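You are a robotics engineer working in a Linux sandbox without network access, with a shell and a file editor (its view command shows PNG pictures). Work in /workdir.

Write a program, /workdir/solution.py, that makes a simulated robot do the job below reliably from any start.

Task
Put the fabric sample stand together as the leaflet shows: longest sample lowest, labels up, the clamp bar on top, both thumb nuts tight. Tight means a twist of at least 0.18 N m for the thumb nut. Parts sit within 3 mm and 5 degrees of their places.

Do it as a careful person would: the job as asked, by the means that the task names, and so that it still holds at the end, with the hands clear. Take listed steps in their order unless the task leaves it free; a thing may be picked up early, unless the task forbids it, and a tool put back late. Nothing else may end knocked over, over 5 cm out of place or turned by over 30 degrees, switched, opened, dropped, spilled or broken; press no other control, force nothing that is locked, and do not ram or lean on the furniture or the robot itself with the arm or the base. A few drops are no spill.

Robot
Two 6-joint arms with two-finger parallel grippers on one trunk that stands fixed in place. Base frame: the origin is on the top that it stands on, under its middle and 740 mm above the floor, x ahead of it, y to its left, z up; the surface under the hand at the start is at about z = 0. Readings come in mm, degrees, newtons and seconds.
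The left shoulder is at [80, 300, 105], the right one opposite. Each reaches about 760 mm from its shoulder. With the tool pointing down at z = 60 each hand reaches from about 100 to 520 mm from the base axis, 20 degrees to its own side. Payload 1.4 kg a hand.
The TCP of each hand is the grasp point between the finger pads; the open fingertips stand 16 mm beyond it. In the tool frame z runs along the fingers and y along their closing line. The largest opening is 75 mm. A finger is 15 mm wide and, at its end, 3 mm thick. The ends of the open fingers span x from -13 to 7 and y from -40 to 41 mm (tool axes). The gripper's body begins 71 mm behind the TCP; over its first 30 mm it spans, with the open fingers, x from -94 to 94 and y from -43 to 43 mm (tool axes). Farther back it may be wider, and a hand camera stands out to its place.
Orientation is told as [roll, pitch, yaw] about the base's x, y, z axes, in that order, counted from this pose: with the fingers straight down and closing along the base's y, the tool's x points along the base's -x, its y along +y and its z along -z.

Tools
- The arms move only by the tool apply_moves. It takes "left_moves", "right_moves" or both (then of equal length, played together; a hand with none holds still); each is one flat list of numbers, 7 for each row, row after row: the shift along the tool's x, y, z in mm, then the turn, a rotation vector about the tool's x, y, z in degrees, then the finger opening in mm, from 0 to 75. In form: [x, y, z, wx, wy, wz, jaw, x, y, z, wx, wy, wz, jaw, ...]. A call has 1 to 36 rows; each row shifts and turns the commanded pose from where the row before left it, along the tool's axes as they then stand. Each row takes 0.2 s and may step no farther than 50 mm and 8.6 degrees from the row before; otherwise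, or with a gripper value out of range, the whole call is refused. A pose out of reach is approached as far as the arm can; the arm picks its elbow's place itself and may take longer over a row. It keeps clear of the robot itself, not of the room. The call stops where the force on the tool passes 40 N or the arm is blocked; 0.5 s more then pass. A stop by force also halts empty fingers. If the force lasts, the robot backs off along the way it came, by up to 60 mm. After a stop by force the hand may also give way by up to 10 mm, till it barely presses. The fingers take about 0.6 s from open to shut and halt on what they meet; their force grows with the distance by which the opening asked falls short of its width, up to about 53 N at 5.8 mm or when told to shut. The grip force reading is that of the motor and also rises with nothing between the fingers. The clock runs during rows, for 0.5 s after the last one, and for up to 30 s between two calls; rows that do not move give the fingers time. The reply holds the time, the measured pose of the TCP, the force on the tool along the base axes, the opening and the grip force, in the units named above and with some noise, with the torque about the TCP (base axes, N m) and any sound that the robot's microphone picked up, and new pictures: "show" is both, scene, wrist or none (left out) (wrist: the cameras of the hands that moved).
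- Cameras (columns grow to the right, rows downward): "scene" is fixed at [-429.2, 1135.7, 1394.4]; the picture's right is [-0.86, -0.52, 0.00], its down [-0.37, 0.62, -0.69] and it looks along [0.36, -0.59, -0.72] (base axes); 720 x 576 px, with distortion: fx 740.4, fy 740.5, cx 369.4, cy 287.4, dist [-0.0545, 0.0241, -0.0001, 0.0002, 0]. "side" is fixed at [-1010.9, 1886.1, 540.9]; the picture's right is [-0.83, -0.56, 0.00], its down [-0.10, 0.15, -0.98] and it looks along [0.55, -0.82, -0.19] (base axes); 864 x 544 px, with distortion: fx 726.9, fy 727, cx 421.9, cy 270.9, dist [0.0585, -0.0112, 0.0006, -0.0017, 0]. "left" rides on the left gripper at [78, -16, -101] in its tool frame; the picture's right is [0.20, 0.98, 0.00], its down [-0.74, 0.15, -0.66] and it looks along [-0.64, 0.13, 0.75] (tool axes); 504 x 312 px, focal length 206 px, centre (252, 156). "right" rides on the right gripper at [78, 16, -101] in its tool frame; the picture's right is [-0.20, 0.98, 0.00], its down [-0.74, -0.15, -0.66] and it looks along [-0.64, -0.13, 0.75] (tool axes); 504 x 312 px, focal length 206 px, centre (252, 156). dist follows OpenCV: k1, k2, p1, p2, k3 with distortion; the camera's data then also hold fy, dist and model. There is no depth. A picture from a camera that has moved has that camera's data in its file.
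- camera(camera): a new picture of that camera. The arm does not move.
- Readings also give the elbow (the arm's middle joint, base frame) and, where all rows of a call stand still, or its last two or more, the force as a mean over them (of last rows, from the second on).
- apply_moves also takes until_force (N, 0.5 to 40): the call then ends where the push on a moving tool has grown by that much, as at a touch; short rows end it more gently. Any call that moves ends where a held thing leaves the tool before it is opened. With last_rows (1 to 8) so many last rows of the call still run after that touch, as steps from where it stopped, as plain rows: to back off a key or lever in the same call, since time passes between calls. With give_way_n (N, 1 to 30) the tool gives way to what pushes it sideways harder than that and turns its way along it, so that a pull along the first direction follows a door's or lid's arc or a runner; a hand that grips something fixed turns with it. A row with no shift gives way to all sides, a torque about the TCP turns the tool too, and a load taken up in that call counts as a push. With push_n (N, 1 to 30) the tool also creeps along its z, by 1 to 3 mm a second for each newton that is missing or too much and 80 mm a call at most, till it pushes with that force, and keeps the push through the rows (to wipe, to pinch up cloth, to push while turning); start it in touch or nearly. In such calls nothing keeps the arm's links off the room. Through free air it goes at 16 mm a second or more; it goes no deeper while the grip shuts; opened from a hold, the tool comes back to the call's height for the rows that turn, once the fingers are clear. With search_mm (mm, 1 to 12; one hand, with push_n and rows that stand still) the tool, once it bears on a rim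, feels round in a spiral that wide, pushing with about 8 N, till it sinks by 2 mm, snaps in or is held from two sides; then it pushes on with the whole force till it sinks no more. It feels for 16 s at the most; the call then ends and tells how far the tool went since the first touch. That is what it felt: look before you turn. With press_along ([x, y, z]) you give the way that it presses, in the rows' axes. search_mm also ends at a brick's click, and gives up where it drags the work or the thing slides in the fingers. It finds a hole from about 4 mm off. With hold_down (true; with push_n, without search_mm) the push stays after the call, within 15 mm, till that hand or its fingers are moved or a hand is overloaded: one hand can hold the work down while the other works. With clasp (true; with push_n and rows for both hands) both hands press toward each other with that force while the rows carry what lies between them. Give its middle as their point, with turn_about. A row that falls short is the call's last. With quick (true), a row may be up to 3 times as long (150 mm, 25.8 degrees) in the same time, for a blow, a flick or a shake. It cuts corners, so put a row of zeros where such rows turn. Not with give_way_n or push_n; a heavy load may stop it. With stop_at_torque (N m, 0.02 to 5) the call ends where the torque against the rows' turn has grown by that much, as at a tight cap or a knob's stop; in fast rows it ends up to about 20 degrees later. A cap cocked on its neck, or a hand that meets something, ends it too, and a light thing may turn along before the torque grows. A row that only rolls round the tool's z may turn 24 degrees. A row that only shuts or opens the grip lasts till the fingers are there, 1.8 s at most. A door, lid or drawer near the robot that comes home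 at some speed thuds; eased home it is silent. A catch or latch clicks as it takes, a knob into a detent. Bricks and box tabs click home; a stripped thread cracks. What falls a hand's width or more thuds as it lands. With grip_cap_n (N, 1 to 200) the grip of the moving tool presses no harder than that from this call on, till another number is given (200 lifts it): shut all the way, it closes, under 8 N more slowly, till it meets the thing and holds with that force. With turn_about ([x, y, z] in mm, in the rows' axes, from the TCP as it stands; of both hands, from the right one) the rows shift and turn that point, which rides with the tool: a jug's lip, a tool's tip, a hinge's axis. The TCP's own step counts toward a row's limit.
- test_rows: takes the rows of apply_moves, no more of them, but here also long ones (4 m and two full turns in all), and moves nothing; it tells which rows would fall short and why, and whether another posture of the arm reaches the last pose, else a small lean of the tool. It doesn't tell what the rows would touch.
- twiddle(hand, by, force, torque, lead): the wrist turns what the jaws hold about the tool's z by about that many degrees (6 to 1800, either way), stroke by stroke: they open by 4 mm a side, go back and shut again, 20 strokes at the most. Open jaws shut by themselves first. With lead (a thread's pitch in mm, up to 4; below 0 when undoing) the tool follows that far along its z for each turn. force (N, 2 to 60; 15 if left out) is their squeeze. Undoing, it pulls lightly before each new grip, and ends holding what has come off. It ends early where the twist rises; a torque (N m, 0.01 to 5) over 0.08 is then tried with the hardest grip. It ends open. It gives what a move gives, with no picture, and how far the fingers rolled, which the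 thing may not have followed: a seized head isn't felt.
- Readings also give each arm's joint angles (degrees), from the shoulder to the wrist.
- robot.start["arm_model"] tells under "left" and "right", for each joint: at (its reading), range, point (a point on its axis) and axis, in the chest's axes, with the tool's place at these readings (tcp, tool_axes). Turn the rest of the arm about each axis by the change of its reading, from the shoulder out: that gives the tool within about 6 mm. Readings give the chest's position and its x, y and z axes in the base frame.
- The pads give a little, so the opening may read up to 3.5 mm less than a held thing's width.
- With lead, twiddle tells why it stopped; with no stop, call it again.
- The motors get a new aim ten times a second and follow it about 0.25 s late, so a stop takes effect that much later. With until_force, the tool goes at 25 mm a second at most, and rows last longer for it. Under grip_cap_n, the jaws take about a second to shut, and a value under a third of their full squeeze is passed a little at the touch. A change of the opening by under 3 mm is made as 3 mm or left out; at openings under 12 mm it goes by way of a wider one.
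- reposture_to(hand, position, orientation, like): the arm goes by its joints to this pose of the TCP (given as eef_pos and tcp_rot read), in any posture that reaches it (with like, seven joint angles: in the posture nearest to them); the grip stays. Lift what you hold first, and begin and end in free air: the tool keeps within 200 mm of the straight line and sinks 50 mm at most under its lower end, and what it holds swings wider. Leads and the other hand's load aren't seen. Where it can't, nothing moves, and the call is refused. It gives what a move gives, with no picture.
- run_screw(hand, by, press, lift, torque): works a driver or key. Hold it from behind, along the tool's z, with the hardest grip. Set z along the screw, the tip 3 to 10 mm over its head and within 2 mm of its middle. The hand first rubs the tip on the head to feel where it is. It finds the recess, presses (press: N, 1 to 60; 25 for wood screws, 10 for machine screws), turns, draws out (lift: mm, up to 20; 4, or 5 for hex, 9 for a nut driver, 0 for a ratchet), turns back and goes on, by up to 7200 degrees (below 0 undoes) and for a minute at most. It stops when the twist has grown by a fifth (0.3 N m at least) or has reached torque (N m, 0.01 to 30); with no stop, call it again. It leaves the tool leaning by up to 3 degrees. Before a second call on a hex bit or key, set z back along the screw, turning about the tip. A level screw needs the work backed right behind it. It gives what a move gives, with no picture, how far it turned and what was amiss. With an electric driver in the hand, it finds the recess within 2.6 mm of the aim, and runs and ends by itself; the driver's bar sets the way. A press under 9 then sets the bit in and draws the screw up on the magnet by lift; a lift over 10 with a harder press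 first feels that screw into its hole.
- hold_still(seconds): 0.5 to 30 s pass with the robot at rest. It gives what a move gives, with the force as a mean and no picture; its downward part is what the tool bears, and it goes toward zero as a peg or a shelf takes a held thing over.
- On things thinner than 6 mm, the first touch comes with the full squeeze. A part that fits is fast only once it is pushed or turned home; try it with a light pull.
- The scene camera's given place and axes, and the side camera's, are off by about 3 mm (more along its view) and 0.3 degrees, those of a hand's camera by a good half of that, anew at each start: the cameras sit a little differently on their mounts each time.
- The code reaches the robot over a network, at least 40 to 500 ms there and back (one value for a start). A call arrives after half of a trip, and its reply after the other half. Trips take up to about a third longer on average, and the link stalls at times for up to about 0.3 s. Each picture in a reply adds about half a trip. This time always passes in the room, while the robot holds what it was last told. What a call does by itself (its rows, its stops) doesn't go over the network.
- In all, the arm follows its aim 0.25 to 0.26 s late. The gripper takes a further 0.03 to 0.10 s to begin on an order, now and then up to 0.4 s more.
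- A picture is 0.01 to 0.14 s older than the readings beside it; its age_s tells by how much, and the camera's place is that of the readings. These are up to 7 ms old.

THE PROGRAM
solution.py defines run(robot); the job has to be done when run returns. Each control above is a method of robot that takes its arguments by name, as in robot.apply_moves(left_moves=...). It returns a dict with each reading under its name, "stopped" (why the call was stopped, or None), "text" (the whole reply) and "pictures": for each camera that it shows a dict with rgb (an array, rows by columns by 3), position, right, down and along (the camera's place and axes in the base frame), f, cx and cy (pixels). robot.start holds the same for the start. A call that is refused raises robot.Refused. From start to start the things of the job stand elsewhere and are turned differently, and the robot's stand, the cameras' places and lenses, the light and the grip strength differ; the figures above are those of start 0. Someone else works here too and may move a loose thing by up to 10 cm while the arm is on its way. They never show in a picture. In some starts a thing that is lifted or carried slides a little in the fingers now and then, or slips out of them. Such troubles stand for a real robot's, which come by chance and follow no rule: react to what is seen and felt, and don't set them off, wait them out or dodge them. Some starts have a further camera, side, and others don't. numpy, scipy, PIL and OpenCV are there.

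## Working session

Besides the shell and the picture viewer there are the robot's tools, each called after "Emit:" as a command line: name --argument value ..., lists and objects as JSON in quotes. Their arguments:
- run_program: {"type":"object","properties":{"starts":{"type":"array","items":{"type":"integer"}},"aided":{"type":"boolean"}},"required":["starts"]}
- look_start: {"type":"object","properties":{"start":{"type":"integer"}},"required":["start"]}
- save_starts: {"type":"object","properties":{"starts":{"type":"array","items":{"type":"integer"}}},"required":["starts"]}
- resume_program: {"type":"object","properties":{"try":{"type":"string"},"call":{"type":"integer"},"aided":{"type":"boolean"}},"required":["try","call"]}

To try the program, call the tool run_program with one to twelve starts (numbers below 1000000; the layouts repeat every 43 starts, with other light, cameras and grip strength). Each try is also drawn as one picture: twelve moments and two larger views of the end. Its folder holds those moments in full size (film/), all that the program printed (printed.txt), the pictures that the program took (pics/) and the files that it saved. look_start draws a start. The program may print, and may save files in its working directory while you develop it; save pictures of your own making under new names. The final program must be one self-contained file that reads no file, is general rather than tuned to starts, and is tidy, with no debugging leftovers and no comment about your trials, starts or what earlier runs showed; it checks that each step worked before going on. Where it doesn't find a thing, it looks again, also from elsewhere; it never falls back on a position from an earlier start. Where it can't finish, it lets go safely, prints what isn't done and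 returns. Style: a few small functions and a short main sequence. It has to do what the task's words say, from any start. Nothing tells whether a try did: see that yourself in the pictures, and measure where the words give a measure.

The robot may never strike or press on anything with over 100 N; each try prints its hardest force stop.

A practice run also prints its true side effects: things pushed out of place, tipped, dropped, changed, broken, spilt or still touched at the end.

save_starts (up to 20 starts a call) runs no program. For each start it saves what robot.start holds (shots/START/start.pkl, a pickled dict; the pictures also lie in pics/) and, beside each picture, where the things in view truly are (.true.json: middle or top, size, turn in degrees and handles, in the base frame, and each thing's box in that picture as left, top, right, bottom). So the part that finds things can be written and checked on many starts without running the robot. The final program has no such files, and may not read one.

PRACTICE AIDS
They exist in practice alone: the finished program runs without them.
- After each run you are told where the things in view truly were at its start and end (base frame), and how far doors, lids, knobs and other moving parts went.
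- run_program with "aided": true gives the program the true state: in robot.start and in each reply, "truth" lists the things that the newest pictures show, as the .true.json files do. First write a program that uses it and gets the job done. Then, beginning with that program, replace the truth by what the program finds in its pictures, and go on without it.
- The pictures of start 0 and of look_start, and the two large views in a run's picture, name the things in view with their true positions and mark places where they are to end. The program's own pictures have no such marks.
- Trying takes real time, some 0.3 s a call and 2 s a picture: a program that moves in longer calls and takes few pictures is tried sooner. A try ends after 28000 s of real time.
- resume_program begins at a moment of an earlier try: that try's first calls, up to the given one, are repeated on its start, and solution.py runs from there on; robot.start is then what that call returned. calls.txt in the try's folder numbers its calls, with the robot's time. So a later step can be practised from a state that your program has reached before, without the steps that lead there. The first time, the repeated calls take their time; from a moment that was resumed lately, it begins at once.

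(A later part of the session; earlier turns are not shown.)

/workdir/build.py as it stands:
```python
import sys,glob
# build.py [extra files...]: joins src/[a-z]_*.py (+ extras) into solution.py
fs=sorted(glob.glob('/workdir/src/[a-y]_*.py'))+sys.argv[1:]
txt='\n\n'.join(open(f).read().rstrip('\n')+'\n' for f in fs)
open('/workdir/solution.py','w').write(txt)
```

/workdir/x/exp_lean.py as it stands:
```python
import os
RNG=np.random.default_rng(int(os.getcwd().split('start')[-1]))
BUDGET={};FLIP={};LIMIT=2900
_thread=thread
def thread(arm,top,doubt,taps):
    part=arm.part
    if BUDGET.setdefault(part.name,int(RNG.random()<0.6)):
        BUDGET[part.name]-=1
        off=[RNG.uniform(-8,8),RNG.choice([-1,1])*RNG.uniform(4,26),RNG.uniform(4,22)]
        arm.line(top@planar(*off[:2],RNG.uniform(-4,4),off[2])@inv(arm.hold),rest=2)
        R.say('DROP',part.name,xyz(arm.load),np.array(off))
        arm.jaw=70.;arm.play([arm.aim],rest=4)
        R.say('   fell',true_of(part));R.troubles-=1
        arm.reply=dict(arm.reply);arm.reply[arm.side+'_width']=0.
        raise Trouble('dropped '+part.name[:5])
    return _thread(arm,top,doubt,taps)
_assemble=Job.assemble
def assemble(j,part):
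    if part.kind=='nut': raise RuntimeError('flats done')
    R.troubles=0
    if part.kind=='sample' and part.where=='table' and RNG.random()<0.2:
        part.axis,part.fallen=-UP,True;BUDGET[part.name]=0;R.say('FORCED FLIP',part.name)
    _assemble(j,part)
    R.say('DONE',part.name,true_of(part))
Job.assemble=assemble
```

```bash
cd /workdir && cat src/d_map.py; python3 build.py x/dev.py x/exp_lean.py && python3 -m py_compile solution.py; cat x/exp_drop.py; cat t/s.sh
```

```text
# ---------------------------------------------------------------- the map

JOINT_ERROR = np.array([0.6, 0.7, 1.0, 2.5, 2.0, 3.0])
JOINT_DRIFT = np.array([0.08, 0.08, 0.12, 0.12, 0.12, 0.12])
BACKLASH = np.array([0.135, 0.04, 0.02, 0.03, 0.12, 0.13])
STAND_ERROR = np.array([3.0, 3.0, 4.0, 0.4, 0.7, 0.2])
BACKLASH_ERROR = np.array([0.05, 0.02, 0.02, 0.03, 0.06, 0.06])
MOUNT_ERROR = np.array([2.0, 2.0, 2.0, 0.3, 0.3, 0.3])
SCENE_ERROR = np.array([4.0, 4.0, 4.0, 0.3, 0.3, 0.3])
SCALE_ERROR = np.full(6, 0.6)
REST_JOINTS = np.array([0.0, 25.0, 73.5, 81.5, 0.0, 0.0])
GRIP_ERROR = np.array([1.3, 0.8, 1.0, 0.7, 0.7, 1.5])
SLIP_ERROR = np.array([4.0, 0.5, 2.0, 1.0, 4.0, 1.0])
FIND_ERROR = np.array([8.0, 8.0, 12.0, 3.0, 3.0, 4.0])
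FALL_ERROR = np.array([12.0, 12.0, 12.0, 8.0, 8.0, 6.0])


class World:
    """A Kalman filter over the places of the parts and the errors of arms and cameras."""

    def __init__(self, start):
        self.parts = kit()
        self.foot = self.parts[0]
        self.mounts = {side: inv(read_pose(start, side)) @ camera_frame(start["pictures"][side]) for side in BASES}
        self.postures = {side: inverse(side, read_pose(start, side)) for side in BASES}
        self.last_joints, self.parked = dict(self.postures), dict.fromkeys(BASES, FOLDED)
        self.bench = self.leaflet = None
        arm_error = np.r_[JOINT_ERROR, JOINT_DRIFT, SCALE_ERROR, BACKLASH_ERROR, STAND_ERROR, MOUNT_ERROR]
        spreads = [arm_error, arm_error, SCENE_ERROR] + [np.full(6, 0.01)] * len(self.parts)
        ends = np.cumsum([len(spread) for spread in spreads])
        slots = [slice(end - len(spread), end) for end, spread in zip(ends, spreads)]
        self.slots = dict(zip(("left", "right", "scene"), slots))
        for part, slot in zip(self.parts, slots[3:]):
            part.slot, part.origin = slot, pose()
        self.state, self.covariance = np.zeros(ends[-1]), np.diag(np.concatenate(spreads)**2)

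    def local(self, part):
        """The part's frame in the foot's if it is on the stand, else in the robot's."""
        return nudged(part.origin, self.state[part.slot])

    def frame(self, part):
        return self.local(self.foot) @ self.local(part) if part.where == "stand" else self.local(part)

    def height(self, part):
        return self.local(part)[2, 3]

    def place(self, part, frame, where="table", spread=15.0):
        """Forget what was known of the part's place and start afresh; only a fallen part may lie raised or askew."""
        if where == "stand":
            frame, part.fallen = inv(self.frame(self.foot)) @ frame, False
        level = planar(*frame[:2, 3], heading(frame[:3, 0]), frame[2, 3] * (where == "stand"))
        part.where, part.origin = where, frame if part.fallen else level
        self.state[part.slot] = self.covariance[part.slot] = self.covariance[:, part.slot] = 0
        loose = [20, 8, 8] if part.fallen else [0.01] * 3
        self.covariance[part.slot, part.slot] = np.diag([spread, spread, *loose, min(spread / 2, 10)])**2

    def on(self, *places):
        return [part for part in self.parts if part.where in places]

    @property
    def top(self):
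        """The uppermost flat part of the stand."""
        return [self.foot, *(part for part in self.on("stand") if part.kind != "nut")][-1]

    def blockers(self, but):
        """The sizes and frames of the things that may hide this part."""
        return [(part.size, self.frame(part)) for part in self.on("table", "stand")
                if part is not but and (but.where != "stand" or self.height(part) > self.height(but))]

    def joint_error(self, side, readings, slack, errors=None):
        """How far the links stand from their motors; slack runs from -1 to 1 through the gears' play."""
        offset, drift, scale, backlash = (self.state[self.slots[side]] if errors is None else errors)[:24].reshape(4, 6)
        return offset + drift + scale * (readings - REST_JOINTS) / 100 - (BACKLASH + backlash) * slack

    def stand(self, side, errors=None):
        """The shift and tilt of an arm's base; the readings are zeroed so that they hold at rest."""
        errors, base = self.state[self.slots[side]] if errors is None else errors, pose((*BASES[side], 0))
        read, true = forward(side, [REST_JOINTS, REST_JOINTS + errors[:6]])[:, :3, 3]
        return pose(read - true) @ nudged(base, errors[24:30]) @ inv(base)

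    def camera(self, view, errors):
        if view.name not in BASES:
            return nudged(camera_frame(view.picture), errors)
        joints = view.readings + self.joint_error(view.name, view.readings, view.slack, errors)
        tool = self.stand(view.name, errors) @ forward(view.name, joints)
        return tool @ nudged(self.mounts[view.name], errors[30:])

    def aim_view(self, view):
        errors = self.state[self.slots[view.name]]
        view.camera = self.camera(view, errors)
        if view.name in BASES:
            view.tool = view.camera @ inv(nudged(self.mounts[view.name], errors[30:]))

    def age(self, side, joints):
        """Let the part of an arm's error that hangs on its posture fade with the way it has gone."""
        keep = np.exp(-0.05 - norm(joints - self.last_joints[side]) / 60)
        drift = np.arange(6, 12) + self.slots[side].start
        self.state[drift] *= keep
        self.covariance[drift] *= keep
        self.covariance[:, drift] *= keep
        self.covariance[drift, drift] += (1 - keep**2) * JOINT_DRIFT**2
        self.last_joints[side] = joints

    def rows(self, view, part, points, pull):
        """How the pixels of these points of the part answer to the state."""
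        rows = np.zeros((len(points), len(self.state)))
        rows[:, self.slots[view.name]] = -twist_rows(points, pull, view.camera[:3, 3]) @ view.by_errors
        rows[:, part.slot] = twist_rows(points, pull, self.frame(part)[:3, 3])
        if part.where == "stand":
            foot = self.frame(self.foot)
            rows[:, part.slot] = rows[:, part.slot] @ np.kron(np.eye(2), foot[:3, :3])
            rows[:, self.foot.slot] = twist_rows(points, pull, foot[:3, 3])
        return rows

    def spot_rows(self, view, part, spots):
        """How the pixels of these spots, given in the part's frame, answer to the state."""
        points = apply(self.frame(part), spots).repeat(2, axis=0)
        return self.rows(view, part, points, view.pull(points, np.tile(np.eye(2), (len(spots), 1))))

    def doubt(self, view, part):
        """By how many pixels the part may stand off its expected place in the view."""
        rows = self.spot_rows(view, part, spots_in_view(view, part, self.frame(part)))
        return np.sqrt((rows @ self.covariance * rows).sum() / 4)

    def sight(self, view, part, frame):
        """Take in that the part shows at frame; if the map can't explain that, the part has been moved."""
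        spots = spots_in_view(view, part, frame)
        for _ in range(3):
            rows = self.spot_rows(view, part, spots)
            misfit = (view.project(apply(frame, spots))[0] - view.project(apply(self.frame(part), spots))[0]).ravel()
            weights = inv(rows @ self.covariance @ rows.T + 3.0**2 * np.eye(8))
            if part.where == "table" and misfit @ weights @ misfit < 25:
                gain = self.covariance @ rows.T @ weights
                self.state += gain @ misfit
                self.covariance -= gain @ rows @ self.covariance
                break
            self.place(part, frame, spread=60.0)
        self.aim_view(view)

    def absorb(self, view, parts):
        """Fit the state to the edges of these parts in the view."""
        prior, information = self.state.copy(), inv(self.covariance)
        widest = 2.5 * max(self.doubt(view, part) for part in parts)
        for radius in [wide for wide in (16, 12, 8) if wide < widest] + [6, 4, 3, 2, 2]:
            total, push = information.copy(), information @ (prior - self.state)
            for part in parts:
                points, pull, misfit, weight = measure(view, part, self.frame(part), self.blockers(part), radius)
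                rows = self.rows(view, part, points, pull)
                far = np.maximum(1.0, norm(points - view.camera[:3, 3], axis=1) / 280)
                weighted = rows.T * weight / (max(1.0, radius / 2) * far)**2
                total, push = total + weighted @ rows, push + weighted @ misfit
            self.state += np.linalg.solve(total, push)
            self.aim_view(view)
        self.covariance = inv(total)

    def confirm(self, view, parts):
        """Fit the state to those of the parts that the view shows where the map has them, and return these."""
        while parts:
            before = self.state.copy(), self.covariance.copy()
            self.absorb(view, parts)
            kept = [part for part in parts if shown(view, part, self.frame(part), self.blockers(part))]
            if kept == parts:
                break
            self.state, self.covariance = before
            self.aim_view(view)
            parts = kept
        return parts

    def in_view(self, view):
        """The parts on the table and on top of the stack that should show well, the best marked first."""
        parts = self.on("table") + [self.top] * (self.foot.where == "table")
        ranges = {part: norm(self.frame(part)[:3, 3] - view.camera[:3, 3]) for part in parts}
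        near = [part for part in ranges if view.name == "scene" or ranges[part] < 520]
        return [part for part in sorted(near, key=lambda part: (part.kind != "sample", ranges[part]))
                if len(visible_edges(view, part, self.frame(part), self.blockers(part))[0]) > 12]

    def view(self, name, picture, opening=0.0, slack=0.0):
        """The picture with the best known place of its camera and with the gripper masked."""
        view = View(name, picture)
        if name in BASES:
            view.readings, view.slack = inverse(name, view.camera @ inv(self.mounts[name])), slack
            view.camera = self.mounts[name]
            finger = FINGER + [0, opening / 2, 0]
            for hull in (finger, finger * [1, -1, 1], PALM):
                view.cover(hull)
            self.age(name, view.readings)
        view.by_errors = sensitivity(lambda errors: self.camera(view, errors), self.state[self.slots[name]])
        self.aim_view(view)
        return view


def spots_in_view(view, part, frame):
    """Four spots around the part's face, in its frame, spread over as much of it as the picture holds."""
    rim = part.outline()[0] + UP * part.size[2]
    seen = view.shows(apply(frame, rim))
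    rim = rim[seen] if seen.sum() > 3 else rim
    return rim[(np.arange(1, 8, 2) * len(rim)) // 8]


def fit_frame(view, part, frame, pivot, spread, radii, blockers=(), holes=True):
    """The part's frame that suits its edges and holes in the view; spread tells how far off it may be about pivot."""
    axes, origin, moved = np.kron(np.eye(2), pivot[:3, :3]), pivot[:3, 3], np.zeros(6)
    information = axes @ np.diag(spread**-2.0) @ axes.T
    for radius in radii:
        points, pull, misfit, weight = measure(view, part, frame, blockers, radius, holes)
        rows = twist_rows(points, pull, origin)
        weighted = rows.T * weight / max(1.0, radius / 2)**2
        change = np.linalg.solve(information + weighted @ rows, weighted @ misfit - information @ moved)
        frame, moved = nudged(pose(origin), change) @ pose(-origin) @ frame, moved + change
    return frame
import os
RNG=np.random.default_rng(int(os.getcwd().split('start')[-1]))
BUDGET={};FUSE=[None];LIMIT=3300
_take=take
def take(arm,part,grasp):
    left=BUDGET.setdefault(part.name,1 if part.kind=="nut" else int(RNG.random()<0.4))
    FUSE[0]=int(RNG.integers(3,30)) if left else None
    _take(arm,part,grasp)
_play=Arm.play
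def play(arm,aims,step=45.0,rest=1):
    if arm.part and FUSE[0] is not None:
        rows=arm.spaced(np.clip([*aims,*[aims[-1]]*rest],-JOINT_ENDS,JOINT_ENDS),step)
        if len(rows)>FUSE[0]:
            k,FUSE[0]=FUSE[0],None;BUDGET[arm.part.name]-=1
            _play(arm,rows[:max(k,1)],step,0)
            if arm.part.kind=='nut' and arm.tool[2,3]>110 and RNG.random()<0.8:
                _play(arm,[arm.aim+[0,0,0,-RNG.uniform(0,30),RNG.uniform(-50,50),0]])
            R.say('DROP',arm.part.name,xyz(arm.load))
            arm.jaw=70.;_play(arm,[arm.aim],rest=3);arm.jaw=0.
            R.say('   fell',true_of(arm.part));R.troubles-=1
            arm.reply=dict(arm.reply);arm.reply[arm.side+'_width']=0.;arm.jaw=70.
            raise Trouble('dropped '+arm.part.name[:5])
        FUSE[0]-=len(rows)
    _play(arm,aims,step,rest)
Arm.play=play
def tighten(arm,nut):
    nut.tight=True;R.say('SKIP tighten',true_of(nut))
#!/bin/bash
# s.sh RUN_startS from to [width]
awk -v a=$2 -v b=$3 '{n=substr($1,2,length($1)-2)+0} n>=a&&n<=b' /workdir/runs/$1/dbg.txt | grep -v "open M" | sed 's/  */ /g; s/\[ /[/g; s/\. / /g' | cut -c1-${4:-170}
```

Emit:
run_program --starts '[559,561,563,565,567,569,571,574,577,581,588,594]' --aided true

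```text
start 559: the program ran to its end; ended at 1016 s after 331 calls; force stops 0; side effects: none; picture: runs/041_start559/film.png
truly, at the start (base frame, mm): fabric sample middle [326.0, -241.0, 4.0], turned -90.0 degrees; fabric sample middle [351.0, 142.0, 4.0], turned -87.0 degrees; fabric sample middle [382.0, 447.0, 4.0], turned 46.0 degrees; fabric sample middle [361.0, -112.0, 4.0], turned -113.0 degrees; fabric sample middle [425.0, 258.0, 4.0], turned -91.0 degrees; fabric sample middle [448.0, -393.0, 4.0], turned -140.0 degrees; fabric sample middle [239.0, -382.0, 4.0], turned 53.0 degrees; clamp bar middle [121.0, -56.0, 5.0], turned 132.0 degrees; thumb nut middle [84.0, 121.0, 9.0], turned -24.0 degrees; thumb nut middle [500.0, -70.0, 9.0], turned -24.0 degrees; sample stand foot middle [365.0, 20.0, 49.0], turned -90.0 degrees; sample stand leaflet middle [662.0, 22.0, 133.0], turned -90.0 degrees
truly, at the end (base frame, mm): fabric sample middle [361.0, 20.0, 24.0], turned -90.0 degrees; fabric sample middle [373.0, 20.0, 32.0], turned -89.0 degrees; fabric sample middle [384.0, 20.0, 40.0], turned -90.0 degrees; fabric sample middle [394.0, 20.0, 48.0], turned -90.0 degrees; fabric sample middle [406.0, -49.0, 21.0], turned 96.0 degrees; fabric sample middle [448.0, -393.0, 4.0], turned -140.0 degrees; fabric sample middle [239.0, -382.0, 4.0], turned 53.0 degrees; clamp bar middle [121.0, -56.0, 5.0], turned 132.0 degrees; thumb nut middle [84.0, 121.0, 9.0], turned -24.0 degrees; thumb nut middle [500.0, -70.0, 9.0], turned -24.0 degrees; sample stand foot middle [365.0, 20.0, 49.0], turned -90.0 degrees; sample stand leaflet middle [662.0, 22.0, 133.0], turned -90.0 degrees; model armchair middle [255.0, 820.0,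 26.0], turned -90.0 degrees; model tree middle [340.0, 820.0, 32.0], turned -90.0 degrees
dropped yello
dropped red s
the red sample lies label down
neither arm can get at the red sample
neither arm can get at the red sample
neither arm can get at the red sample
neither arm can get at the red sample
neither arm can get at the red sample
neither arm can get at the red sample
neither arm can get at the red sample
neither arm can get at the red sample
neither arm can get at the red sample
neither arm can get at the red sample
neither arm can get at the red sample
neither arm can get at the red sample
neither arm can get at the red sample
neither arm can get at the red sample
Not finished: the red sample can't be fitted. Still to be fitted: red sample, beige sample, grey sample, clamp bar, first thumb nut, second thumb nut
Traceback (most recent call last):
  File "solution.py", line 2052, in run
    try: main(R)
         ~~~~^^^
  File "solution.py", line 1986, in run
    job.attempt(job.park, job.arm.side)
    ~~~~~~~~~~~^^^^^^^^^^^^^^^^^^^^^^^^
  File "solution.py", line 2003, in g
    if before: before(*a,**k)
               ~~~~~~^^^^^^^^
  File "solution.py", line 2036, in keep
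    if time.time()-T0>LIMIT or R.troubles>14: raise RuntimeError('dev limit')
                                              ^^^^^^^^^^^^^^^^^^^^^^^^^^^^^^^
RuntimeError: dev limit

start 561: the program ran to its end; ended at 1179 s after 355 calls; force stops 0; side effects: none; picture: runs/041_start561/film.png
truly, at the start (base frame, mm): fabric sample middle [395.0, -393.0, 4.0], turned 170.0 degrees; fabric sample middle [278.0, 117.0, 4.0], turned -94.0 degrees; fabric sample middle [262.0, 373.0, 4.0], turned 62.0 degrees; fabric sample middle [386.0, -183.0, 4.0], turned 92.0 degrees; fabric sample middle [437.0, 216.0, 4.0], turned -86.0 degrees; fabric sample middle [521.0, -422.0, 4.0], turned 17.0 degrees; fabric sample middle [219.0, -351.0, 4.0], turned -12.0 degrees; clamp bar middle [212.0, -185.0, 5.0], turned -21.0 degrees; thumb nut middle [421.0, 308.0, 9.0], turned -23.0 degrees; thumb nut middle [536.0, 94.0, 9.0], turned 48.0 degrees; sample stand foot middle [365.0, -30.0, 49.0], turned -90.0 degrees; sample stand leaflet middle [678.0, -54.0, 133.0], turned -91.0 degrees
truly, at the end (base frame, mm): fabric sample middle [361.0, -30.0, 24.0], turned -90.0 degrees; fabric sample middle [372.0, -29.0, 32.0], turned -90.0 degrees; fabric sample middle [390.0, 25.0, 20.0], turned -90.0 degrees; fabric sample middle [386.0, -183.0, 4.0], turned 92.0 degrees; fabric sample middle [437.0, 216.0, 4.0], turned -86.0 degrees; fabric sample middle [521.0, -422.0, 4.0], turned 17.0 degrees; fabric sample middle [219.0, -351.0, 4.0], turned -12.0 degrees; clamp bar middle [212.0, -185.0, 5.0], turned -21.0 degrees; thumb nut middle [421.0, 308.0, 9.0], turned -23.0 degrees; thumb nut middle [536.0, 94.0, 9.0], turned 47.0 degrees; sample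 stand foot middle [365.0, -30.0, 49.0], turned -90.0 degrees; sample stand leaflet middle [678.0, -54.0, 133.0], turned -91.0 degrees
the teal sample lies label down
the fingers didn't close on the teal sample as they should
the right arm was stopped: stopped in row 6 (right hand): the held thing left the tool; the commanded pose is now the measured one
the green sample isn't where it was
dropped green
neither arm can get at the green sample
neither arm can get at the green sample
neither arm can get at the green sample
neither arm can get at the green sample
neither arm can get at the green sample
neither arm can get at the green sample
neither arm can get at the green sample
neither arm can get at the green sample
neither arm can get at the green sample
neither arm can get at the green sample
rt)
    ~~~~~~~~~^^^^^^^^
  File "solution.py", line 1962, in assemble
    self.attempt(*((self.fasten, part) if part.where == "stand" else (self.advance, part, attempt > 0)))
    ~~~~~~~~~~~~^^^^^^^^^^^^^^^^^^^^^^^^^^^^^^^^^^^^^^^^^^^^^^^^^^^^^^^^^^^^^^^^^^^^^^^^^^^^^^^^^^^^^^^^
  File "solution.py", line 2003, in g
    if before: before(*a,**k)
               ~~~~~~^^^^^^^^
  File "solution.py", line 2036, in keep
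    if time.time()-T0>LIMIT or R.troubles>14: raise RuntimeError('dev limit')
                                              ^^^^^^^^^^^^^^^^^^^^^^^^^^^^^^^
RuntimeError: dev limit

start 563: the program ran to its end; ended at 1117 s after 407 calls; force stops 1, the hardest at 40 N; side effects: none; picture: runs/041_start563/film.png
truly, at the start (base frame, mm): fabric sample middle [292.0, -218.0, 4.0], turned -89.0 degrees; fabric sample middle [136.0, 149.0, 4.0], turned 79.0 degrees; fabric sample middle [258.0, 335.0, 4.0], turned -90.0 degrees; fabric sample middle [388.0, -83.0, 4.0], turned -97.0 degrees; fabric sample middle [329.0, 253.0, 4.0], turned -95.0 degrees; fabric sample middle [325.0, -292.0, 4.0], turned -95.0 degrees; fabric sample middle [331.0, -396.0, 4.0], turned 93.0 degrees; clamp bar middle [95.0, -54.0, 5.0], turned -1.0 degrees; thumb nut middle [330.0, 145.0, 9.0], turned -65.0 degrees; thumb nut middle [384.0, 406.0, 9.0], turned 31.0 degrees; sample stand foot middle [315.0, 20.0, 49.0], turned -90.0 degrees; sample stand leaflet middle [605.0, 20.0, 133.0], turned -91.0 degrees
truly, at the end (base frame, mm): fabric sample middle [313.0, 19.0, 24.0], turned -90.0 degrees; fabric sample middle [323.0, 19.0, 32.0], turned -89.0 degrees; fabric sample middle [333.0, 20.0, 40.0], turned -89.0 degrees; fabric sample middle [388.0, -83.0, 4.0], turned -97.0 degrees; fabric sample middle [329.0, 253.0, 4.0], turned -95.0 degrees; fabric sample middle [325.0, -292.0, 4.0], turned -95.0 degrees; fabric sample middle [331.0, -396.0, 4.0], turned 93.0 degrees; clamp bar middle [95.0, -54.0, 5.0], turned -1.0 degrees; thumb nut middle [330.0, 145.0, 9.0], turned -65.0 degrees; thumb nut middle [384.0, 406.0, 9.0], turned 31.0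 degrees; sample stand foot middle [315.0, 20.0, 49.0], turned -90.0 degrees; sample stand leaflet middle [605.0, 20.0, 133.0], turned -91.0 degrees; model armchair middle [205.0, 820.0, 26.0], turned -90.0 degrees; model tree middle [290.0, 820.0, 32.0], turned -90.0 degrees; model trunk middle [425.0, 820.0, 16.0], turned -90.0 degrees
the right arm has no free way
dropped green
the green sample lies label down
the left arm was stopped: stopped in row 1 (left hand): the force on the tool passed its limit at 40 N (the readings are from after the stop); the commanded pose is now the measured one
the left arm has no free way
the green sample lies label down
neither arm can get at the yellow sample
neither arm can get at the yellow sample
neither arm can get at the yellow sample
neither arm can get at the yellow sample
neither arm can get at the yellow sample
neither arm can get at the yellow sample
neither arm can get at the yellow sample
neither arm can get at the yellow sample
neither arm can get at the yellow sample
neither arm can get at the yellow sample
neither arm can get at the yellow sample
neither arm can get at the yellow sample
neither arm can get at the yellow sample
neither arm can get at the yellow sample
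neither arm can get at the yellow sample
ion.py", line 1981, in run
    job.assemble(part)
    ~~~~~~~~~~~~^^^^^^
  File "solution.py", line 2093, in assemble
    _assemble(j,part)
    ~~~~~~~~~^^^^^^^^
  File "solution.py", line 1959, in assemble
    self.attempt(self.examine, part)
    ~~~~~~~~~~~~^^^^^^^^^^^^^^^^^^^^
  File "solution.py", line 2003, in g
    if before: before(*a,**k)
               ~~~~~~^^^^^^^^
  File "solution.py", line 2036, in keep
    if time.time()-T0>LIMIT or R.troubles>14: raise RuntimeError('dev limit')
                                              ^^^^^^^^^^^^^^^^^^^^^^^^^^^^^^^
RuntimeError: dev limit

start 565: the program ran to its end; ended at 1332 s after 420 calls; force stops 0; side effects: none; picture: runs/041_start565/film.png
truly, at the start (base frame, mm): fabric sample middle [361.0, -299.0, 4.0], turned -89.0 degrees; fabric sample middle [383.0, 54.0, 4.0], turned -88.0 degrees; fabric sample middle [513.0, 312.0, 4.0], turned 63.0 degrees; fabric sample middle [393.0, -211.0, 4.0], turned -80.0 degrees; fabric sample middle [351.0, 159.0, 4.0], turned -64.0 degrees; fabric sample middle [274.0, -522.0, 4.0], turned -38.0 degrees; fabric sample middle [268.0, -390.0, 4.0], turned -72.0 degrees; clamp bar middle [198.0, -199.0, 5.0], turned -133.0 degrees; thumb nut middle [185.0, 24.0, 9.0], turned 148.0 degrees; thumb nut middle [190.0, -95.0, 9.0], turned 14.0 degrees; sample stand foot middle [365.0, -80.0, 49.0], turned -90.0 degrees; sample stand leaflet middle [656.0, 4.0, 133.0], turned -87.0 degrees; model trunk middle [475.0, 720.0, 16.0], turned -90.0 degrees
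truly, at the end (base frame, mm): fabric sample middle [362.0, -81.0, 24.0], turned -89.0 degrees; fabric sample middle [372.0, -81.0, 32.0], turned -90.0 degrees; fabric sample middle [383.0, -79.0, 40.0], turned -90.0 degrees; fabric sample middle [394.0, -81.0, 48.0], turned -90.0 degrees; fabric sample middle [403.0, -80.0, 56.0], turned -90.0 degrees; fabric sample middle [422.0, -41.0, 44.0], turned -90.0 degrees; fabric sample middle [268.0, -390.0, 4.0], turned -72.0 degrees; clamp bar middle [198.0, -199.0, 5.0], turned -133.0 degrees; thumb nut middle [185.0, 24.0, 9.0], turned 148.0 degrees; thumb nut middle [190.0, -95.0, 9.0], turned 14.0 degrees; sample stand foot middle [365.0, -80.0, 49.0], turned -90.0 degrees; sample stand leaflet middle [656.0, 4.0, 133.0], turned -87.0 degrees
dropped navy 
dropped teal 
dropped green
neither arm can get at the green sample
dropped yello
dropped beige
neither arm can get at the beige sample
neither arm can get at the beige sample
neither arm can get at the beige sample
neither arm can get at the beige sample
neither arm can get at the beige sample
neither arm can get at the beige sample
rt)
    ~~~~~~~~~^^^^^^^^
  File "solution.py", line 1962, in assemble
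    self.attempt(*((self.fasten, part) if part.where == "stand" else (self.advance, part, attempt > 0)))
    ~~~~~~~~~~~~^^^^^^^^^^^^^^^^^^^^^^^^^^^^^^^^^^^^^^^^^^^^^^^^^^^^^^^^^^^^^^^^^^^^^^^^^^^^^^^^^^^^^^^^
  File "solution.py", line 2003, in g
    if before: before(*a,**k)
               ~~~~~~^^^^^^^^
  File "solution.py", line 2036, in keep
    if time.time()-T0>LIMIT or R.troubles>14: raise RuntimeError('dev limit')
                                              ^^^^^^^^^^^^^^^^^^^^^^^^^^^^^^^
RuntimeError: dev limit

start 567: the program ran to its end; ended at 1069 s after 266 calls; force stops 0; side effects: none; picture: runs/041_start567/film.png
truly, at the start (base frame, mm): fabric sample middle [399.0, -424.0, 4.0], turned 116.0 degrees; fabric sample middle [344.0, 152.0, 4.0], turned 78.0 degrees; fabric sample middle [204.0, 367.0, 4.0], turned 16.0 degrees; fabric sample middle [418.0, -86.0, 4.0], turned -88.0 degrees; fabric sample middle [430.0, 248.0, 4.0], turned -85.0 degrees; fabric sample middle [465.0, -267.0, 4.0], turned 53.0 degrees; fabric sample middle [227.0, -398.0, 4.0], turned -172.0 degrees; clamp bar middle [275.0, -204.0, 5.0], turned 38.0 degrees; thumb nut middle [173.0, 100.0, 9.0], turned -120.0 degrees; thumb nut middle [495.0, 178.0, 9.0], turned -96.0 degrees; sample stand foot middle [365.0, 20.0, 49.0], turned -90.0 degrees; sample stand leaflet middle [667.0, 52.0, 133.0], turned -86.0 degrees
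truly, at the end (base frame, mm): fabric sample middle [362.0, 19.0, 24.0], turned -89.0 degrees; fabric sample middle [373.0, 20.0, 32.0], turned -90.0 degrees; fabric sample middle [384.0, 20.0, 40.0], turned -90.0 degrees; fabric sample middle [405.0, 80.0, 17.0], turned 90.0 degrees; fabric sample middle [430.0, 248.0, 4.0], turned -85.0 degrees; fabric sample middle [465.0, -267.0, 4.0], turned 53.0 degrees; fabric sample middle [227.0, -398.0, 4.0], turned -172.0 degrees; clamp bar middle [275.0, -204.0, 5.0], turned 38.0 degrees; thumb nut middle [173.0, 100.0, 9.0], turned -120.0 degrees; thumb nut middle [495.0, 178.0, 9.0], turned -96.0 degrees; sample stand foot middle [365.0, 20.0, 49.0], turned -90.0 degrees; sample stand leaflet middle [667.0, 52.0, 133.0], turned -86.0 degrees
dropped yello
neither arm can get at the yellow sample
neither arm can get at the yellow sample
neither arm can get at the yellow sample
neither arm can get at the yellow sample
neither arm can get at the yellow sample
the yellow sample lies label down
neither arm can get at the yellow sample
neither arm can get at the yellow sample
neither arm can get at the yellow sample
neither arm can get at the yellow sample
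neither arm can get at the yellow sample
rt)
    ~~~~~~~~~^^^^^^^^
  File "solution.py", line 1962, in assemble
    self.attempt(*((self.fasten, part) if part.where == "stand" else (self.advance, part, attempt > 0)))
    ~~~~~~~~~~~~^^^^^^^^^^^^^^^^^^^^^^^^^^^^^^^^^^^^^^^^^^^^^^^^^^^^^^^^^^^^^^^^^^^^^^^^^^^^^^^^^^^^^^^^
  File "solution.py", line 2003, in g
    if before: before(*a,**k)
               ~~~~~~^^^^^^^^
  File "solution.py", line 2036, in keep
    if time.time()-T0>LIMIT or R.troubles>14: raise RuntimeError('dev limit')
                                              ^^^^^^^^^^^^^^^^^^^^^^^^^^^^^^^
RuntimeError: dev limit

start 569: the program ran to its end; ended at 1435 s after 470 calls; force stops 0; side effects: none; picture: runs/041_start569/film.png
truly, at the start (base frame, mm): fabric sample middle [340.0, -314.0, 4.0], turned -88.0 degrees; fabric sample middle [269.0, 79.0, 4.0], turned 90.0 degrees; fabric sample middle [322.0, 241.0, 4.0], turned -90.0 degrees; fabric sample middle [451.0, -210.0, 4.0], turned -101.0 degrees; fabric sample middle [421.0, 150.0, 4.0], turned -91.0 degrees; fabric sample middle [464.0, -417.0, 4.0], turned -105.0 degrees; fabric sample middle [171.0, -424.0, 4.0], turned 39.0 degrees; clamp bar middle [229.0, -207.0, 5.0], turned 145.0 degrees; thumb nut middle [300.0, 177.0, 9.0], turned 134.0 degrees; thumb nut middle [295.0, 307.0, 9.0], turned -93.0 degrees; sample stand foot middle [365.0, -80.0, 49.0], turned -90.0 degrees; sample stand leaflet middle [682.0, -27.0, 133.0], turned -90.0 degrees; model tree middle [340.0, 720.0, 32.0], turned -90.0 degrees; model trunk middle [475.0, 720.0, 16.0], turned -90.0 degrees
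truly, at the end (base frame, mm): fabric sample middle [362.0, -80.0, 24.0], turned -89.0 degrees; fabric sample middle [372.0, -79.0, 32.0], turned -90.0 degrees; fabric sample middle [384.0, -80.0, 40.0], turned -89.0 degrees; fabric sample middle [393.0, -79.0, 48.0], turned -90.0 degrees; fabric sample middle [404.0, -79.0, 56.0], turned -89.0 degrees; fabric sample middle [415.0, -80.0, 64.0], turned -89.0 degrees; fabric sample middle [420.0, -19.0, 17.0], turned -90.0 degrees; clamp bar middle [229.0, -207.0, 5.0], turned 145.0 degrees; thumb nut middle [300.0, 177.0, 9.0], turned 134.0 degrees; thumb nut middle [295.0, 307.0, 9.0], turned -93.0 degrees; sample stand foot middle [365.0, -80.0, 49.0], turned -89.0 degrees; sample stand leaflet middle [682.0, -27.0, 133.0], turned -90.0 degrees
dropped navy 
neither arm can get at the navy sample
the fingers didn't close on the navy sample as they should
dropped teal 
the yellow sample has been moved
dropped red s
dropped beige
dropped grey 
neither arm can get at the grey sample
neither arm can get at the grey sample
neither arm can get at the grey sample
neither arm can get at the grey sample
neither arm can get at the grey sample
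neither arm can get at the grey sample
rt)
    ~~~~~~~~~^^^^^^^^
  File "solution.py", line 1962, in assemble
    self.attempt(*((self.fasten, part) if part.where == "stand" else (self.advance, part, attempt > 0)))
    ~~~~~~~~~~~~^^^^^^^^^^^^^^^^^^^^^^^^^^^^^^^^^^^^^^^^^^^^^^^^^^^^^^^^^^^^^^^^^^^^^^^^^^^^^^^^^^^^^^^^
  File "solution.py", line 2003, in g
    if before: before(*a,**k)
               ~~~~~~^^^^^^^^
  File "solution.py", line 2036, in keep
    if time.time()-T0>LIMIT or R.troubles>14: raise RuntimeError('dev limit')
                                              ^^^^^^^^^^^^^^^^^^^^^^^^^^^^^^^
RuntimeError: dev limit

start 571: the program ran to its end; ended at 865 s after 289 calls; force stops 0; side effects: none; picture: runs/041_start571/film.png
truly, at the start (base frame, mm): fabric sample middle [362.0, -117.0, 4.0], turned -85.0 degrees; fabric sample middle [419.0, 265.0, 4.0], turned -89.0 degrees; fabric sample middle [249.0, 468.0, 4.0], turned -111.0 degrees; fabric sample middle [434.0, -22.0, 4.0], turned -92.0 degrees; fabric sample middle [468.0, 442.0, 4.0], turned 103.0 degrees; fabric sample middle [620.0, -164.0, 4.0], turned -127.0 degrees; fabric sample middle [232.0, -251.0, 4.0], turned 51.0 degrees; clamp bar middle [284.0, -15.0, 5.0], turned 180.0 degrees; thumb nut middle [318.0, 344.0, 9.0], turned 101.0 degrees; thumb nut middle [400.0, 210.0, 9.0], turned 178.0 degrees; sample stand foot middle [365.0, 120.0, 49.0], turned -90.0 degrees; sample stand leaflet middle [670.0, 128.0, 133.0], turned -90.0 degrees
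truly, at the end (base frame, mm): fabric sample middle [271.0, -123.0, 4.0], turned 69.0 degrees; fabric sample middle [419.0, 265.0, 4.0], turned -89.0 degrees; fabric sample middle [249.0, 468.0, 4.0], turned -111.0 degrees; fabric sample middle [434.0, -22.0, 4.0], turned -92.0 degrees; fabric sample middle [468.0, 442.0, 4.0], turned 103.0 degrees; fabric sample middle [620.0, -164.0, 4.0], turned -127.0 degrees; fabric sample middle [232.0, -251.0, 4.0], turned 51.0 degrees; clamp bar middle [284.0, -15.0, 5.0], turned 180.0 degrees; thumb nut middle [318.0, 344.0, 9.0], turned 101.0 degrees; thumb nut middle [400.0, 210.0, 9.0], turned 178.0 degrees; sample stand foot middle [365.0, 120.0, 49.0], turned -90.0 degrees
dropped navy 
the navy sample lies label down
neither arm can get at the navy sample
the right arm has no free way
the navy sample lies label down
the right arm has no free way
the navy sample lies label down
the right arm has no free way
the navy sample lies label down
the right arm has no free way
the navy sample lies label down
the right arm has no free way
the navy sample lies label down
the right arm has no free way
the navy sample lies label down
Not finished: the navy sample can't be fitted. Still to be fitted: navy sample, teal sample, green sample, yellow sample, red sample, beige sample, grey sample, clamp bar, first thumb nut, second thumb nut
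Traceback (most recent call last):
  File "solution.py", line 2052, in run
    try: main(R)
         ~~~~^^^
  File "solution.py", line 1986, in run
    job.attempt(job.park, job.arm.side)
    ~~~~~~~~~~~^^^^^^^^^^^^^^^^^^^^^^^^
  File "solution.py", line 2003, in g
    if before: before(*a,**k)
               ~~~~~~^^^^^^^^
  File "solution.py", line 2036, in keep
    if time.time()-T0>LIMIT or R.troubles>14: raise RuntimeError('dev limit')
                                              ^^^^^^^^^^^^^^^^^^^^^^^^^^^^^^^
RuntimeError: dev limit

start 574: the program ran to its end; ended at 938 s after 260 calls; force stops 0; side effects: none; picture: runs/041_start574/film.png
truly, at the start (base frame, mm): fabric sample middle [376.0, -164.0, 4.0], turned -88.0 degrees; fabric sample middle [313.0, 192.0, 4.0], turned -100.0 degrees; fabric sample middle [455.0, 440.0, 4.0], turned -75.0 degrees; fabric sample middle [469.0, -60.0, 4.0], turned -97.0 degrees; fabric sample middle [467.0, 325.0, 4.0], turned -82.0 degrees; fabric sample middle [447.0, -254.0, 4.0], turned -96.0 degrees; fabric sample middle [428.0, -373.0, 4.0], turned -68.0 degrees; clamp bar middle [247.0, -278.0, 5.0], turned -120.0 degrees; thumb nut middle [237.0, 284.0, 9.0], turned 124.0 degrees; thumb nut middle [531.0, 208.0, 9.0], turned -164.0 degrees; sample stand foot middle [365.0, 70.0, 49.0], turned -90.0 degrees; sample stand leaflet middle [684.0, 102.0, 133.0], turned -92.0 degrees
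truly, at the end (base frame, mm): fabric sample middle [362.0, 70.0, 24.0], turned -90.0 degrees; fabric sample middle [386.0, 134.0, 17.0], turned 87.0 degrees; fabric sample middle [455.0, 440.0, 4.0], turned -75.0 degrees; fabric sample middle [469.0, -60.0, 4.0], turned -97.0 degrees; fabric sample middle [467.0, 325.0, 4.0], turned -82.0 degrees; fabric sample middle [447.0, -254.0, 4.0], turned -96.0 degrees; fabric sample middle [428.0, -373.0, 4.0], turned -68.0 degrees; clamp bar middle [247.0, -278.0, 5.0], turned -120.0 degrees; thumb nut middle [237.0, 284.0, 9.0], turned 124.0 degrees; thumb nut middle [531.0, 208.0, 9.0], turned -164.0 degrees; sample stand foot middle [365.0, 70.0, 49.0], turned -90.0 degrees; sample stand leaflet middle [684.0, 102.0, 133.0], turned -92.0 degrees
dropped teal 
the teal sample lies label down
neither arm can get at the teal sample
neither arm can get at the teal sample
neither arm can get at the teal sample
neither arm can get at the teal sample
neither arm can get at the teal sample
neither arm can get at the teal sample
neither arm can get at the teal sample
neither arm can get at the teal sample
neither arm can get at the teal sample
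neither arm can get at the teal sample
neither arm can get at the teal sample
neither arm can get at the teal sample
neither arm can get at the teal sample
neither arm can get at the teal sample
Not finished: the teal sample can't be fitted. Still to be fitted: teal sample, green sample, yellow sample, red sample, beige sample, grey sample, clamp bar, first thumb nut, second thumb nut
Traceback (most recent call last):
  File "solution.py", line 2052, in run
    try: main(R)
         ~~~~^^^
  File "solution.py", line 1986, in run
    job.attempt(job.park, job.arm.side)
    ~~~~~~~~~~~^^^^^^^^^^^^^^^^^^^^^^^^
  File "solution.py", line 2003, in g
    if before: before(*a,**k)
               ~~~~~~^^^^^^^^
  File "solution.py", line 2036, in keep
    if time.time()-T0>LIMIT or R.troubles>14: raise RuntimeError('dev limit')
                                              ^^^^^^^^^^^^^^^^^^^^^^^^^^^^^^^
RuntimeError: dev limit

start 577: the program ran to its end; ended at 1099 s after 302 calls; force stops 0; side effects: none; picture: runs/041_start577/film.png
truly, at the start (base frame, mm): fabric sample middle [577.0, -300.0, 4.0], turned -43.0 degrees; fabric sample middle [335.0, 10.0, 4.0], turned -34.0 degrees; fabric sample middle [191.0, 181.0, 4.0], turned 107.0 degrees; fabric sample middle [528.0, -171.0, 4.0], turned -51.0 degrees; fabric sample middle [264.0, 79.0, 4.0], turned -40.0 degrees; fabric sample middle [771.0, -252.0, 4.0], turned 117.0 degrees; fabric sample middle [349.0, -549.0, 4.0], turned -20.0 degrees; clamp bar middle [254.0, -346.0, 5.0], turned -159.0 degrees; thumb nut middle [148.0, -143.0, 9.0], turned 100.0 degrees; thumb nut middle [175.0, -42.0, 9.0], turned -142.0 degrees; sample stand foot middle [385.0, -152.0, 49.0], turned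 -45.0 degrees; sample stand leaflet middle [561.0, 125.0, 133.0], turned -44.0 degrees
truly, at the end (base frame, mm): fabric sample middle [376.0, -156.0, 24.0], turned -43.0 degrees; fabric sample middle [429.0, -190.0, 17.0], turned 135.0 degrees; fabric sample middle [191.0, 181.0, 4.0], turned 107.0 degrees; fabric sample middle [529.0, -171.0, 4.0], turned -50.0 degrees; fabric sample middle [264.0, 79.0, 4.0], turned -40.0 degrees; fabric sample middle [771.0, -252.0, 4.0], turned 117.0 degrees; fabric sample middle [349.0, -549.0, 4.0], turned -20.0 degrees; clamp bar middle [254.0, -346.0, 5.0], turned -159.0 degrees; thumb nut middle [148.0, -143.0, 9.0], turned 100.0 degrees; thumb nut middle [175.0, -42.0, 9.0], turned -142.0 degrees; sample stand foot middle [378.0, -154.0, 49.0], turned -43.0 degrees; sample stand leaflet middle [561.0, 125.0, 133.0], turned -44.0 degrees
dropped navy 
neither arm can get at the navy sample
the fingers didn't close on the navy sample as they should
the navy sample isn't where it was
the foot isn't where it was
the navy sample isn't where it was
dropped teal 
the teal sample lies label down
neither arm can get at the teal sample
neither arm can get at the teal sample
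neither arm can get at the teal sample
neither arm can get at the teal sample
neither arm can get at the teal sample
neither arm can get at the teal sample
neither arm can get at the teal sample
rt)
    ~~~~~~~~~^^^^^^^^
  File "solution.py", line 1962, in assemble
    self.attempt(*((self.fasten, part) if part.where == "stand" else (self.advance, part, attempt > 0)))
    ~~~~~~~~~~~~^^^^^^^^^^^^^^^^^^^^^^^^^^^^^^^^^^^^^^^^^^^^^^^^^^^^^^^^^^^^^^^^^^^^^^^^^^^^^^^^^^^^^^^^
  File "solution.py", line 2003, in g
    if before: before(*a,**k)
               ~~~~~~^^^^^^^^
  File "solution.py", line 2036, in keep
    if time.time()-T0>LIMIT or R.troubles>14: raise RuntimeError('dev limit')
                                              ^^^^^^^^^^^^^^^^^^^^^^^^^^^^^^^
RuntimeError: dev limit

start 581: the program ran to its end; ended at 227 s after 68 calls; force stops 0; side effects: none; picture: runs/041_start581/film.png
truly, at the start (base frame, mm): fabric sample middle [315.0, -418.0, 4.0], turned -78.0 degrees; fabric sample middle [326.0, -56.0, 4.0], turned 83.0 degrees; fabric sample middle [167.0, 62.0, 4.0], turned 109.0 degrees; fabric sample middle [414.0, -301.0, 4.0], turned 79.0 degrees; fabric sample middle [422.0, 85.0, 4.0], turned -82.0 degrees; fabric sample middle [521.0, -565.0, 4.0], turned 138.0 degrees; fabric sample middle [246.0, -608.0, 4.0], turned -119.0 degrees; clamp bar middle [238.0, -312.0, 5.0], turned -81.0 degrees; thumb nut middle [148.0, -74.0, 9.0], turned -166.0 degrees; thumb nut middle [490.0, -93.0, 9.0], turned -127.0 degrees; sample stand foot middle [365.0, -180.0, 49.0], turned -90.0 degrees; sample stand leaflet middle [670.0, -216.0, 133.0], turned -95.0 degrees; model tree middle [340.0, 620.0, 32.0], turned -90.0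 degrees; model trunk middle [475.0, 620.0, 16.0], turned -90.0 degrees; model armchair middle [255.0, 620.0, 26.0], turned -90.0 degrees; model side table middle [340.0, 705.0, 23.0], turned -90.0 degrees
truly, at the end (base frame, mm): fabric sample middle [247.0, 196.0, 4.0], turned 51.0 degrees; fabric sample middle [326.0, -56.0, 4.0], turned 83.0 degrees; fabric sample middle [167.0, 62.0, 4.0], turned 109.0 degrees; fabric sample middle [414.0, -301.0, 4.0], turned 79.0 degrees; fabric sample middle [422.0, 85.0, 4.0], turned -82.0 degrees; fabric sample middle [521.0, -565.0, 4.0], turned 138.0 degrees; fabric sample middle [246.0, -608.0, 4.0], turned -119.0 degrees; clamp bar middle [238.0, -312.0, 5.0], turned -81.0 degrees; thumb nut middle [148.0, -74.0, 9.0], turned -166.0 degrees; thumb nut middle [490.0, -93.0, 9.0], turned -127.0 degrees; model armchair middle [255.0, 620.0, 26.0], turned -90.0 degrees; model tree middle [340.0, 620.0, 32.0], turned -90.0 degrees; model side table middle [340.0, 705.0, 23.0], turned -90.0 degrees; model coffee table middle [255.0, 755.0, 20.0], turned -90.0 degrees; model trunk middle [475.0, 620.0, 16.0], turned -90.0 degrees; sample stand foot middle [365.0, -180.0, 49.0], turned -90.0 degrees
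dropped navy 
the right arm was stopped: out of reach
Not finished: the right arm can't get free. Still to be fitted: navy sample, teal sample, green sample, yellow sample, red sample, beige sample, grey sample, clamp bar, first thumb nut, second thumb nut

start 588: the program ran to its end; ended at 1250 s after 441 calls; force stops 0; side effects: none; picture: runs/041_start588/film.png
truly, at the start (base frame, mm): fabric sample middle [269.0, -49.0, 4.0], turned 88.0 degrees; fabric sample middle [293.0, 278.0, 4.0], turned -98.0 degrees; fabric sample middle [154.0, 599.0, 4.0], turned 91.0 degrees; fabric sample middle [339.0, 51.0, 4.0], turned -107.0 degrees; fabric sample middle [224.0, 436.0, 4.0], turned -68.0 degrees; fabric sample middle [481.0, -151.0, 4.0], turned -39.0 degrees; fabric sample middle [328.0, -176.0, 4.0], turned 166.0 degrees; clamp bar middle [68.0, -114.0, 5.0], turned 34.0 degrees; thumb nut middle [482.0, 295.0, 9.0], turned -102.0 degrees; thumb nut middle [430.0, 444.0, 9.0], turned -101.0 degrees; sample stand foot middle [315.0, 170.0, 49.0], turned -90.0 degrees; sample stand leaflet middle [626.0, 185.0, 133.0], turned -89.0 degrees
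truly, at the end (base frame, mm): fabric sample middle [313.0, 170.0, 24.0], turned -90.0 degrees; fabric sample middle [322.0, 169.0, 32.0], turned -90.0 degrees; fabric sample middle [333.0, 170.0, 40.0], turned -89.0 degrees; fabric sample middle [344.0, 170.0, 48.0], turned -89.0 degrees; fabric sample middle [353.0, 170.0, 56.0], turned -89.0 degrees; fabric sample middle [288.0, 20.0, 4.0], turned -71.0 degrees; fabric sample middle [328.0, -176.0, 4.0], turned 166.0 degrees; clamp bar middle [68.0, -114.0, 5.0], turned 34.0 degrees; thumb nut middle [482.0, 295.0, 9.0], turned -102.0 degrees; thumb nut middle [430.0, 444.0, 9.0], turned -101.0 degrees; sample stand foot middle [315.0, 170.0, 49.0], turned -90.0 degrees; sample stand leaflet middle [626.0, 185.0, 133.0], turned -89.0 degrees
dropped teal 
the right arm has no free way
dropped beige
neither arm can get at the beige sample
neither arm can get at the beige sample
neither arm can get at the beige sample
neither arm can get at the beige sample
neither arm can get at the beige sample
the beige sample lies label down
neither arm can get at the beige sample
neither arm can get at the beige sample
neither arm can get at the beige sample
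neither arm can get at the beige sample
neither arm can get at the beige sample
neither arm can get at the beige sample
neither arm can get at the beige sample
Not finished: the beige sample can't be fitted. Still to be fitted: beige sample, grey sample, clamp bar, first thumb nut, second thumb nut
Traceback (most recent call last):
  File "solution.py", line 2052, in run
    try: main(R)
         ~~~~^^^
  File "solution.py", line 1986, in run
    job.attempt(job.park, job.arm.side)
    ~~~~~~~~~~~^^^^^^^^^^^^^^^^^^^^^^^^
  File "solution.py", line 2003, in g
    if before: before(*a,**k)
               ~~~~~~^^^^^^^^
  File "solution.py", line 2036, in keep
    if time.time()-T0>LIMIT or R.troubles>14: raise RuntimeError('dev limit')
                                              ^^^^^^^^^^^^^^^^^^^^^^^^^^^^^^^
RuntimeError: dev limit

start 594: the program ran to its end; ended at 833 s after 235 calls; force stops 0; side effects: none; picture: runs/041_start594/film.png
truly, at the start (base frame, mm): fabric sample middle [296.0, -136.0, 4.0], turned -98.0 degrees; fabric sample middle [324.0, 260.0, 4.0], turned -74.0 degrees; fabric sample middle [330.0, 562.0, 4.0], turned -45.0 degrees; fabric sample middle [396.0, -20.0, 4.0], turned -87.0 degrees; fabric sample middle [280.0, 395.0, 4.0], turned -97.0 degrees; fabric sample middle [576.0, -252.0, 4.0], turned -43.0 degrees; fabric sample middle [299.0, -304.0, 4.0], turned -157.0 degrees; clamp bar middle [198.0, -15.0, 5.0], turned -49.0 degrees; thumb nut middle [127.0, 112.0, 9.0], turned -142.0 degrees; thumb nut middle [476.0, 308.0, 9.0], turned 5.0 degrees; sample stand foot middle [315.0, 120.0, 49.0], turned -90.0 degrees; sample stand leaflet middle [607.0, 124.0, 133.0], turned -91.0 degrees
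truly, at the end (base frame, mm): fabric sample middle [312.0, 119.0, 24.0], turned -90.0 degrees; fabric sample middle [324.0, 260.0, 4.0], turned -74.0 degrees; fabric sample middle [330.0, 562.0, 4.0], turned -45.0 degrees; fabric sample middle [396.0, -20.0, 4.0], turned -87.0 degrees; fabric sample middle [280.0, 395.0, 4.0], turned -97.0 degrees; fabric sample middle [576.0, -252.0, 4.0], turned -43.0 degrees; fabric sample middle [299.0, -304.0, 4.0], turned -157.0 degrees; clamp bar middle [198.0, -15.0, 5.0], turned -49.0 degrees; thumb nut middle [476.0, 308.0, 9.0], turned 5.0 degrees; sample stand foot middle [315.0, 120.0, 49.0], turned -90.0 degrees; sample stand leaflet middle [607.0, 124.0, 133.0], turned -91.0 degrees
dropped navy 
neither arm can get at the teal sample
neither arm can get at the teal sample
neither arm can get at the teal sample
neither arm can get at the teal sample
neither arm can get at the teal sample
neither arm can get at the teal sample
neither arm can get at the teal sample
neither arm can get at the teal sample
neither arm can get at the teal sample
neither arm can get at the teal sample
neither arm can get at the teal sample
neither arm can get at the teal sample
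neither arm can get at the teal sample
neither arm can get at the teal sample
neither arm can get at the teal sample
ion.py", line 1981, in run
    job.assemble(part)
    ~~~~~~~~~~~~^^^^^^
  File "solution.py", line 2093, in assemble
    _assemble(j,part)
    ~~~~~~~~~^^^^^^^^
  File "solution.py", line 1959, in assemble
    self.attempt(self.examine, part)
    ~~~~~~~~~~~~^^^^^^^^^^^^^^^^^^^^
  File "solution.py", line 2003, in g
    if before: before(*a,**k)
               ~~~~~~^^^^^^^^
  File "solution.py", line 2036, in keep
    if time.time()-T0>LIMIT or R.troubles>14: raise RuntimeError('dev limit')
                                              ^^^^^^^^^^^^^^^^^^^^^^^^^^^^^^^
RuntimeError: dev limit
```

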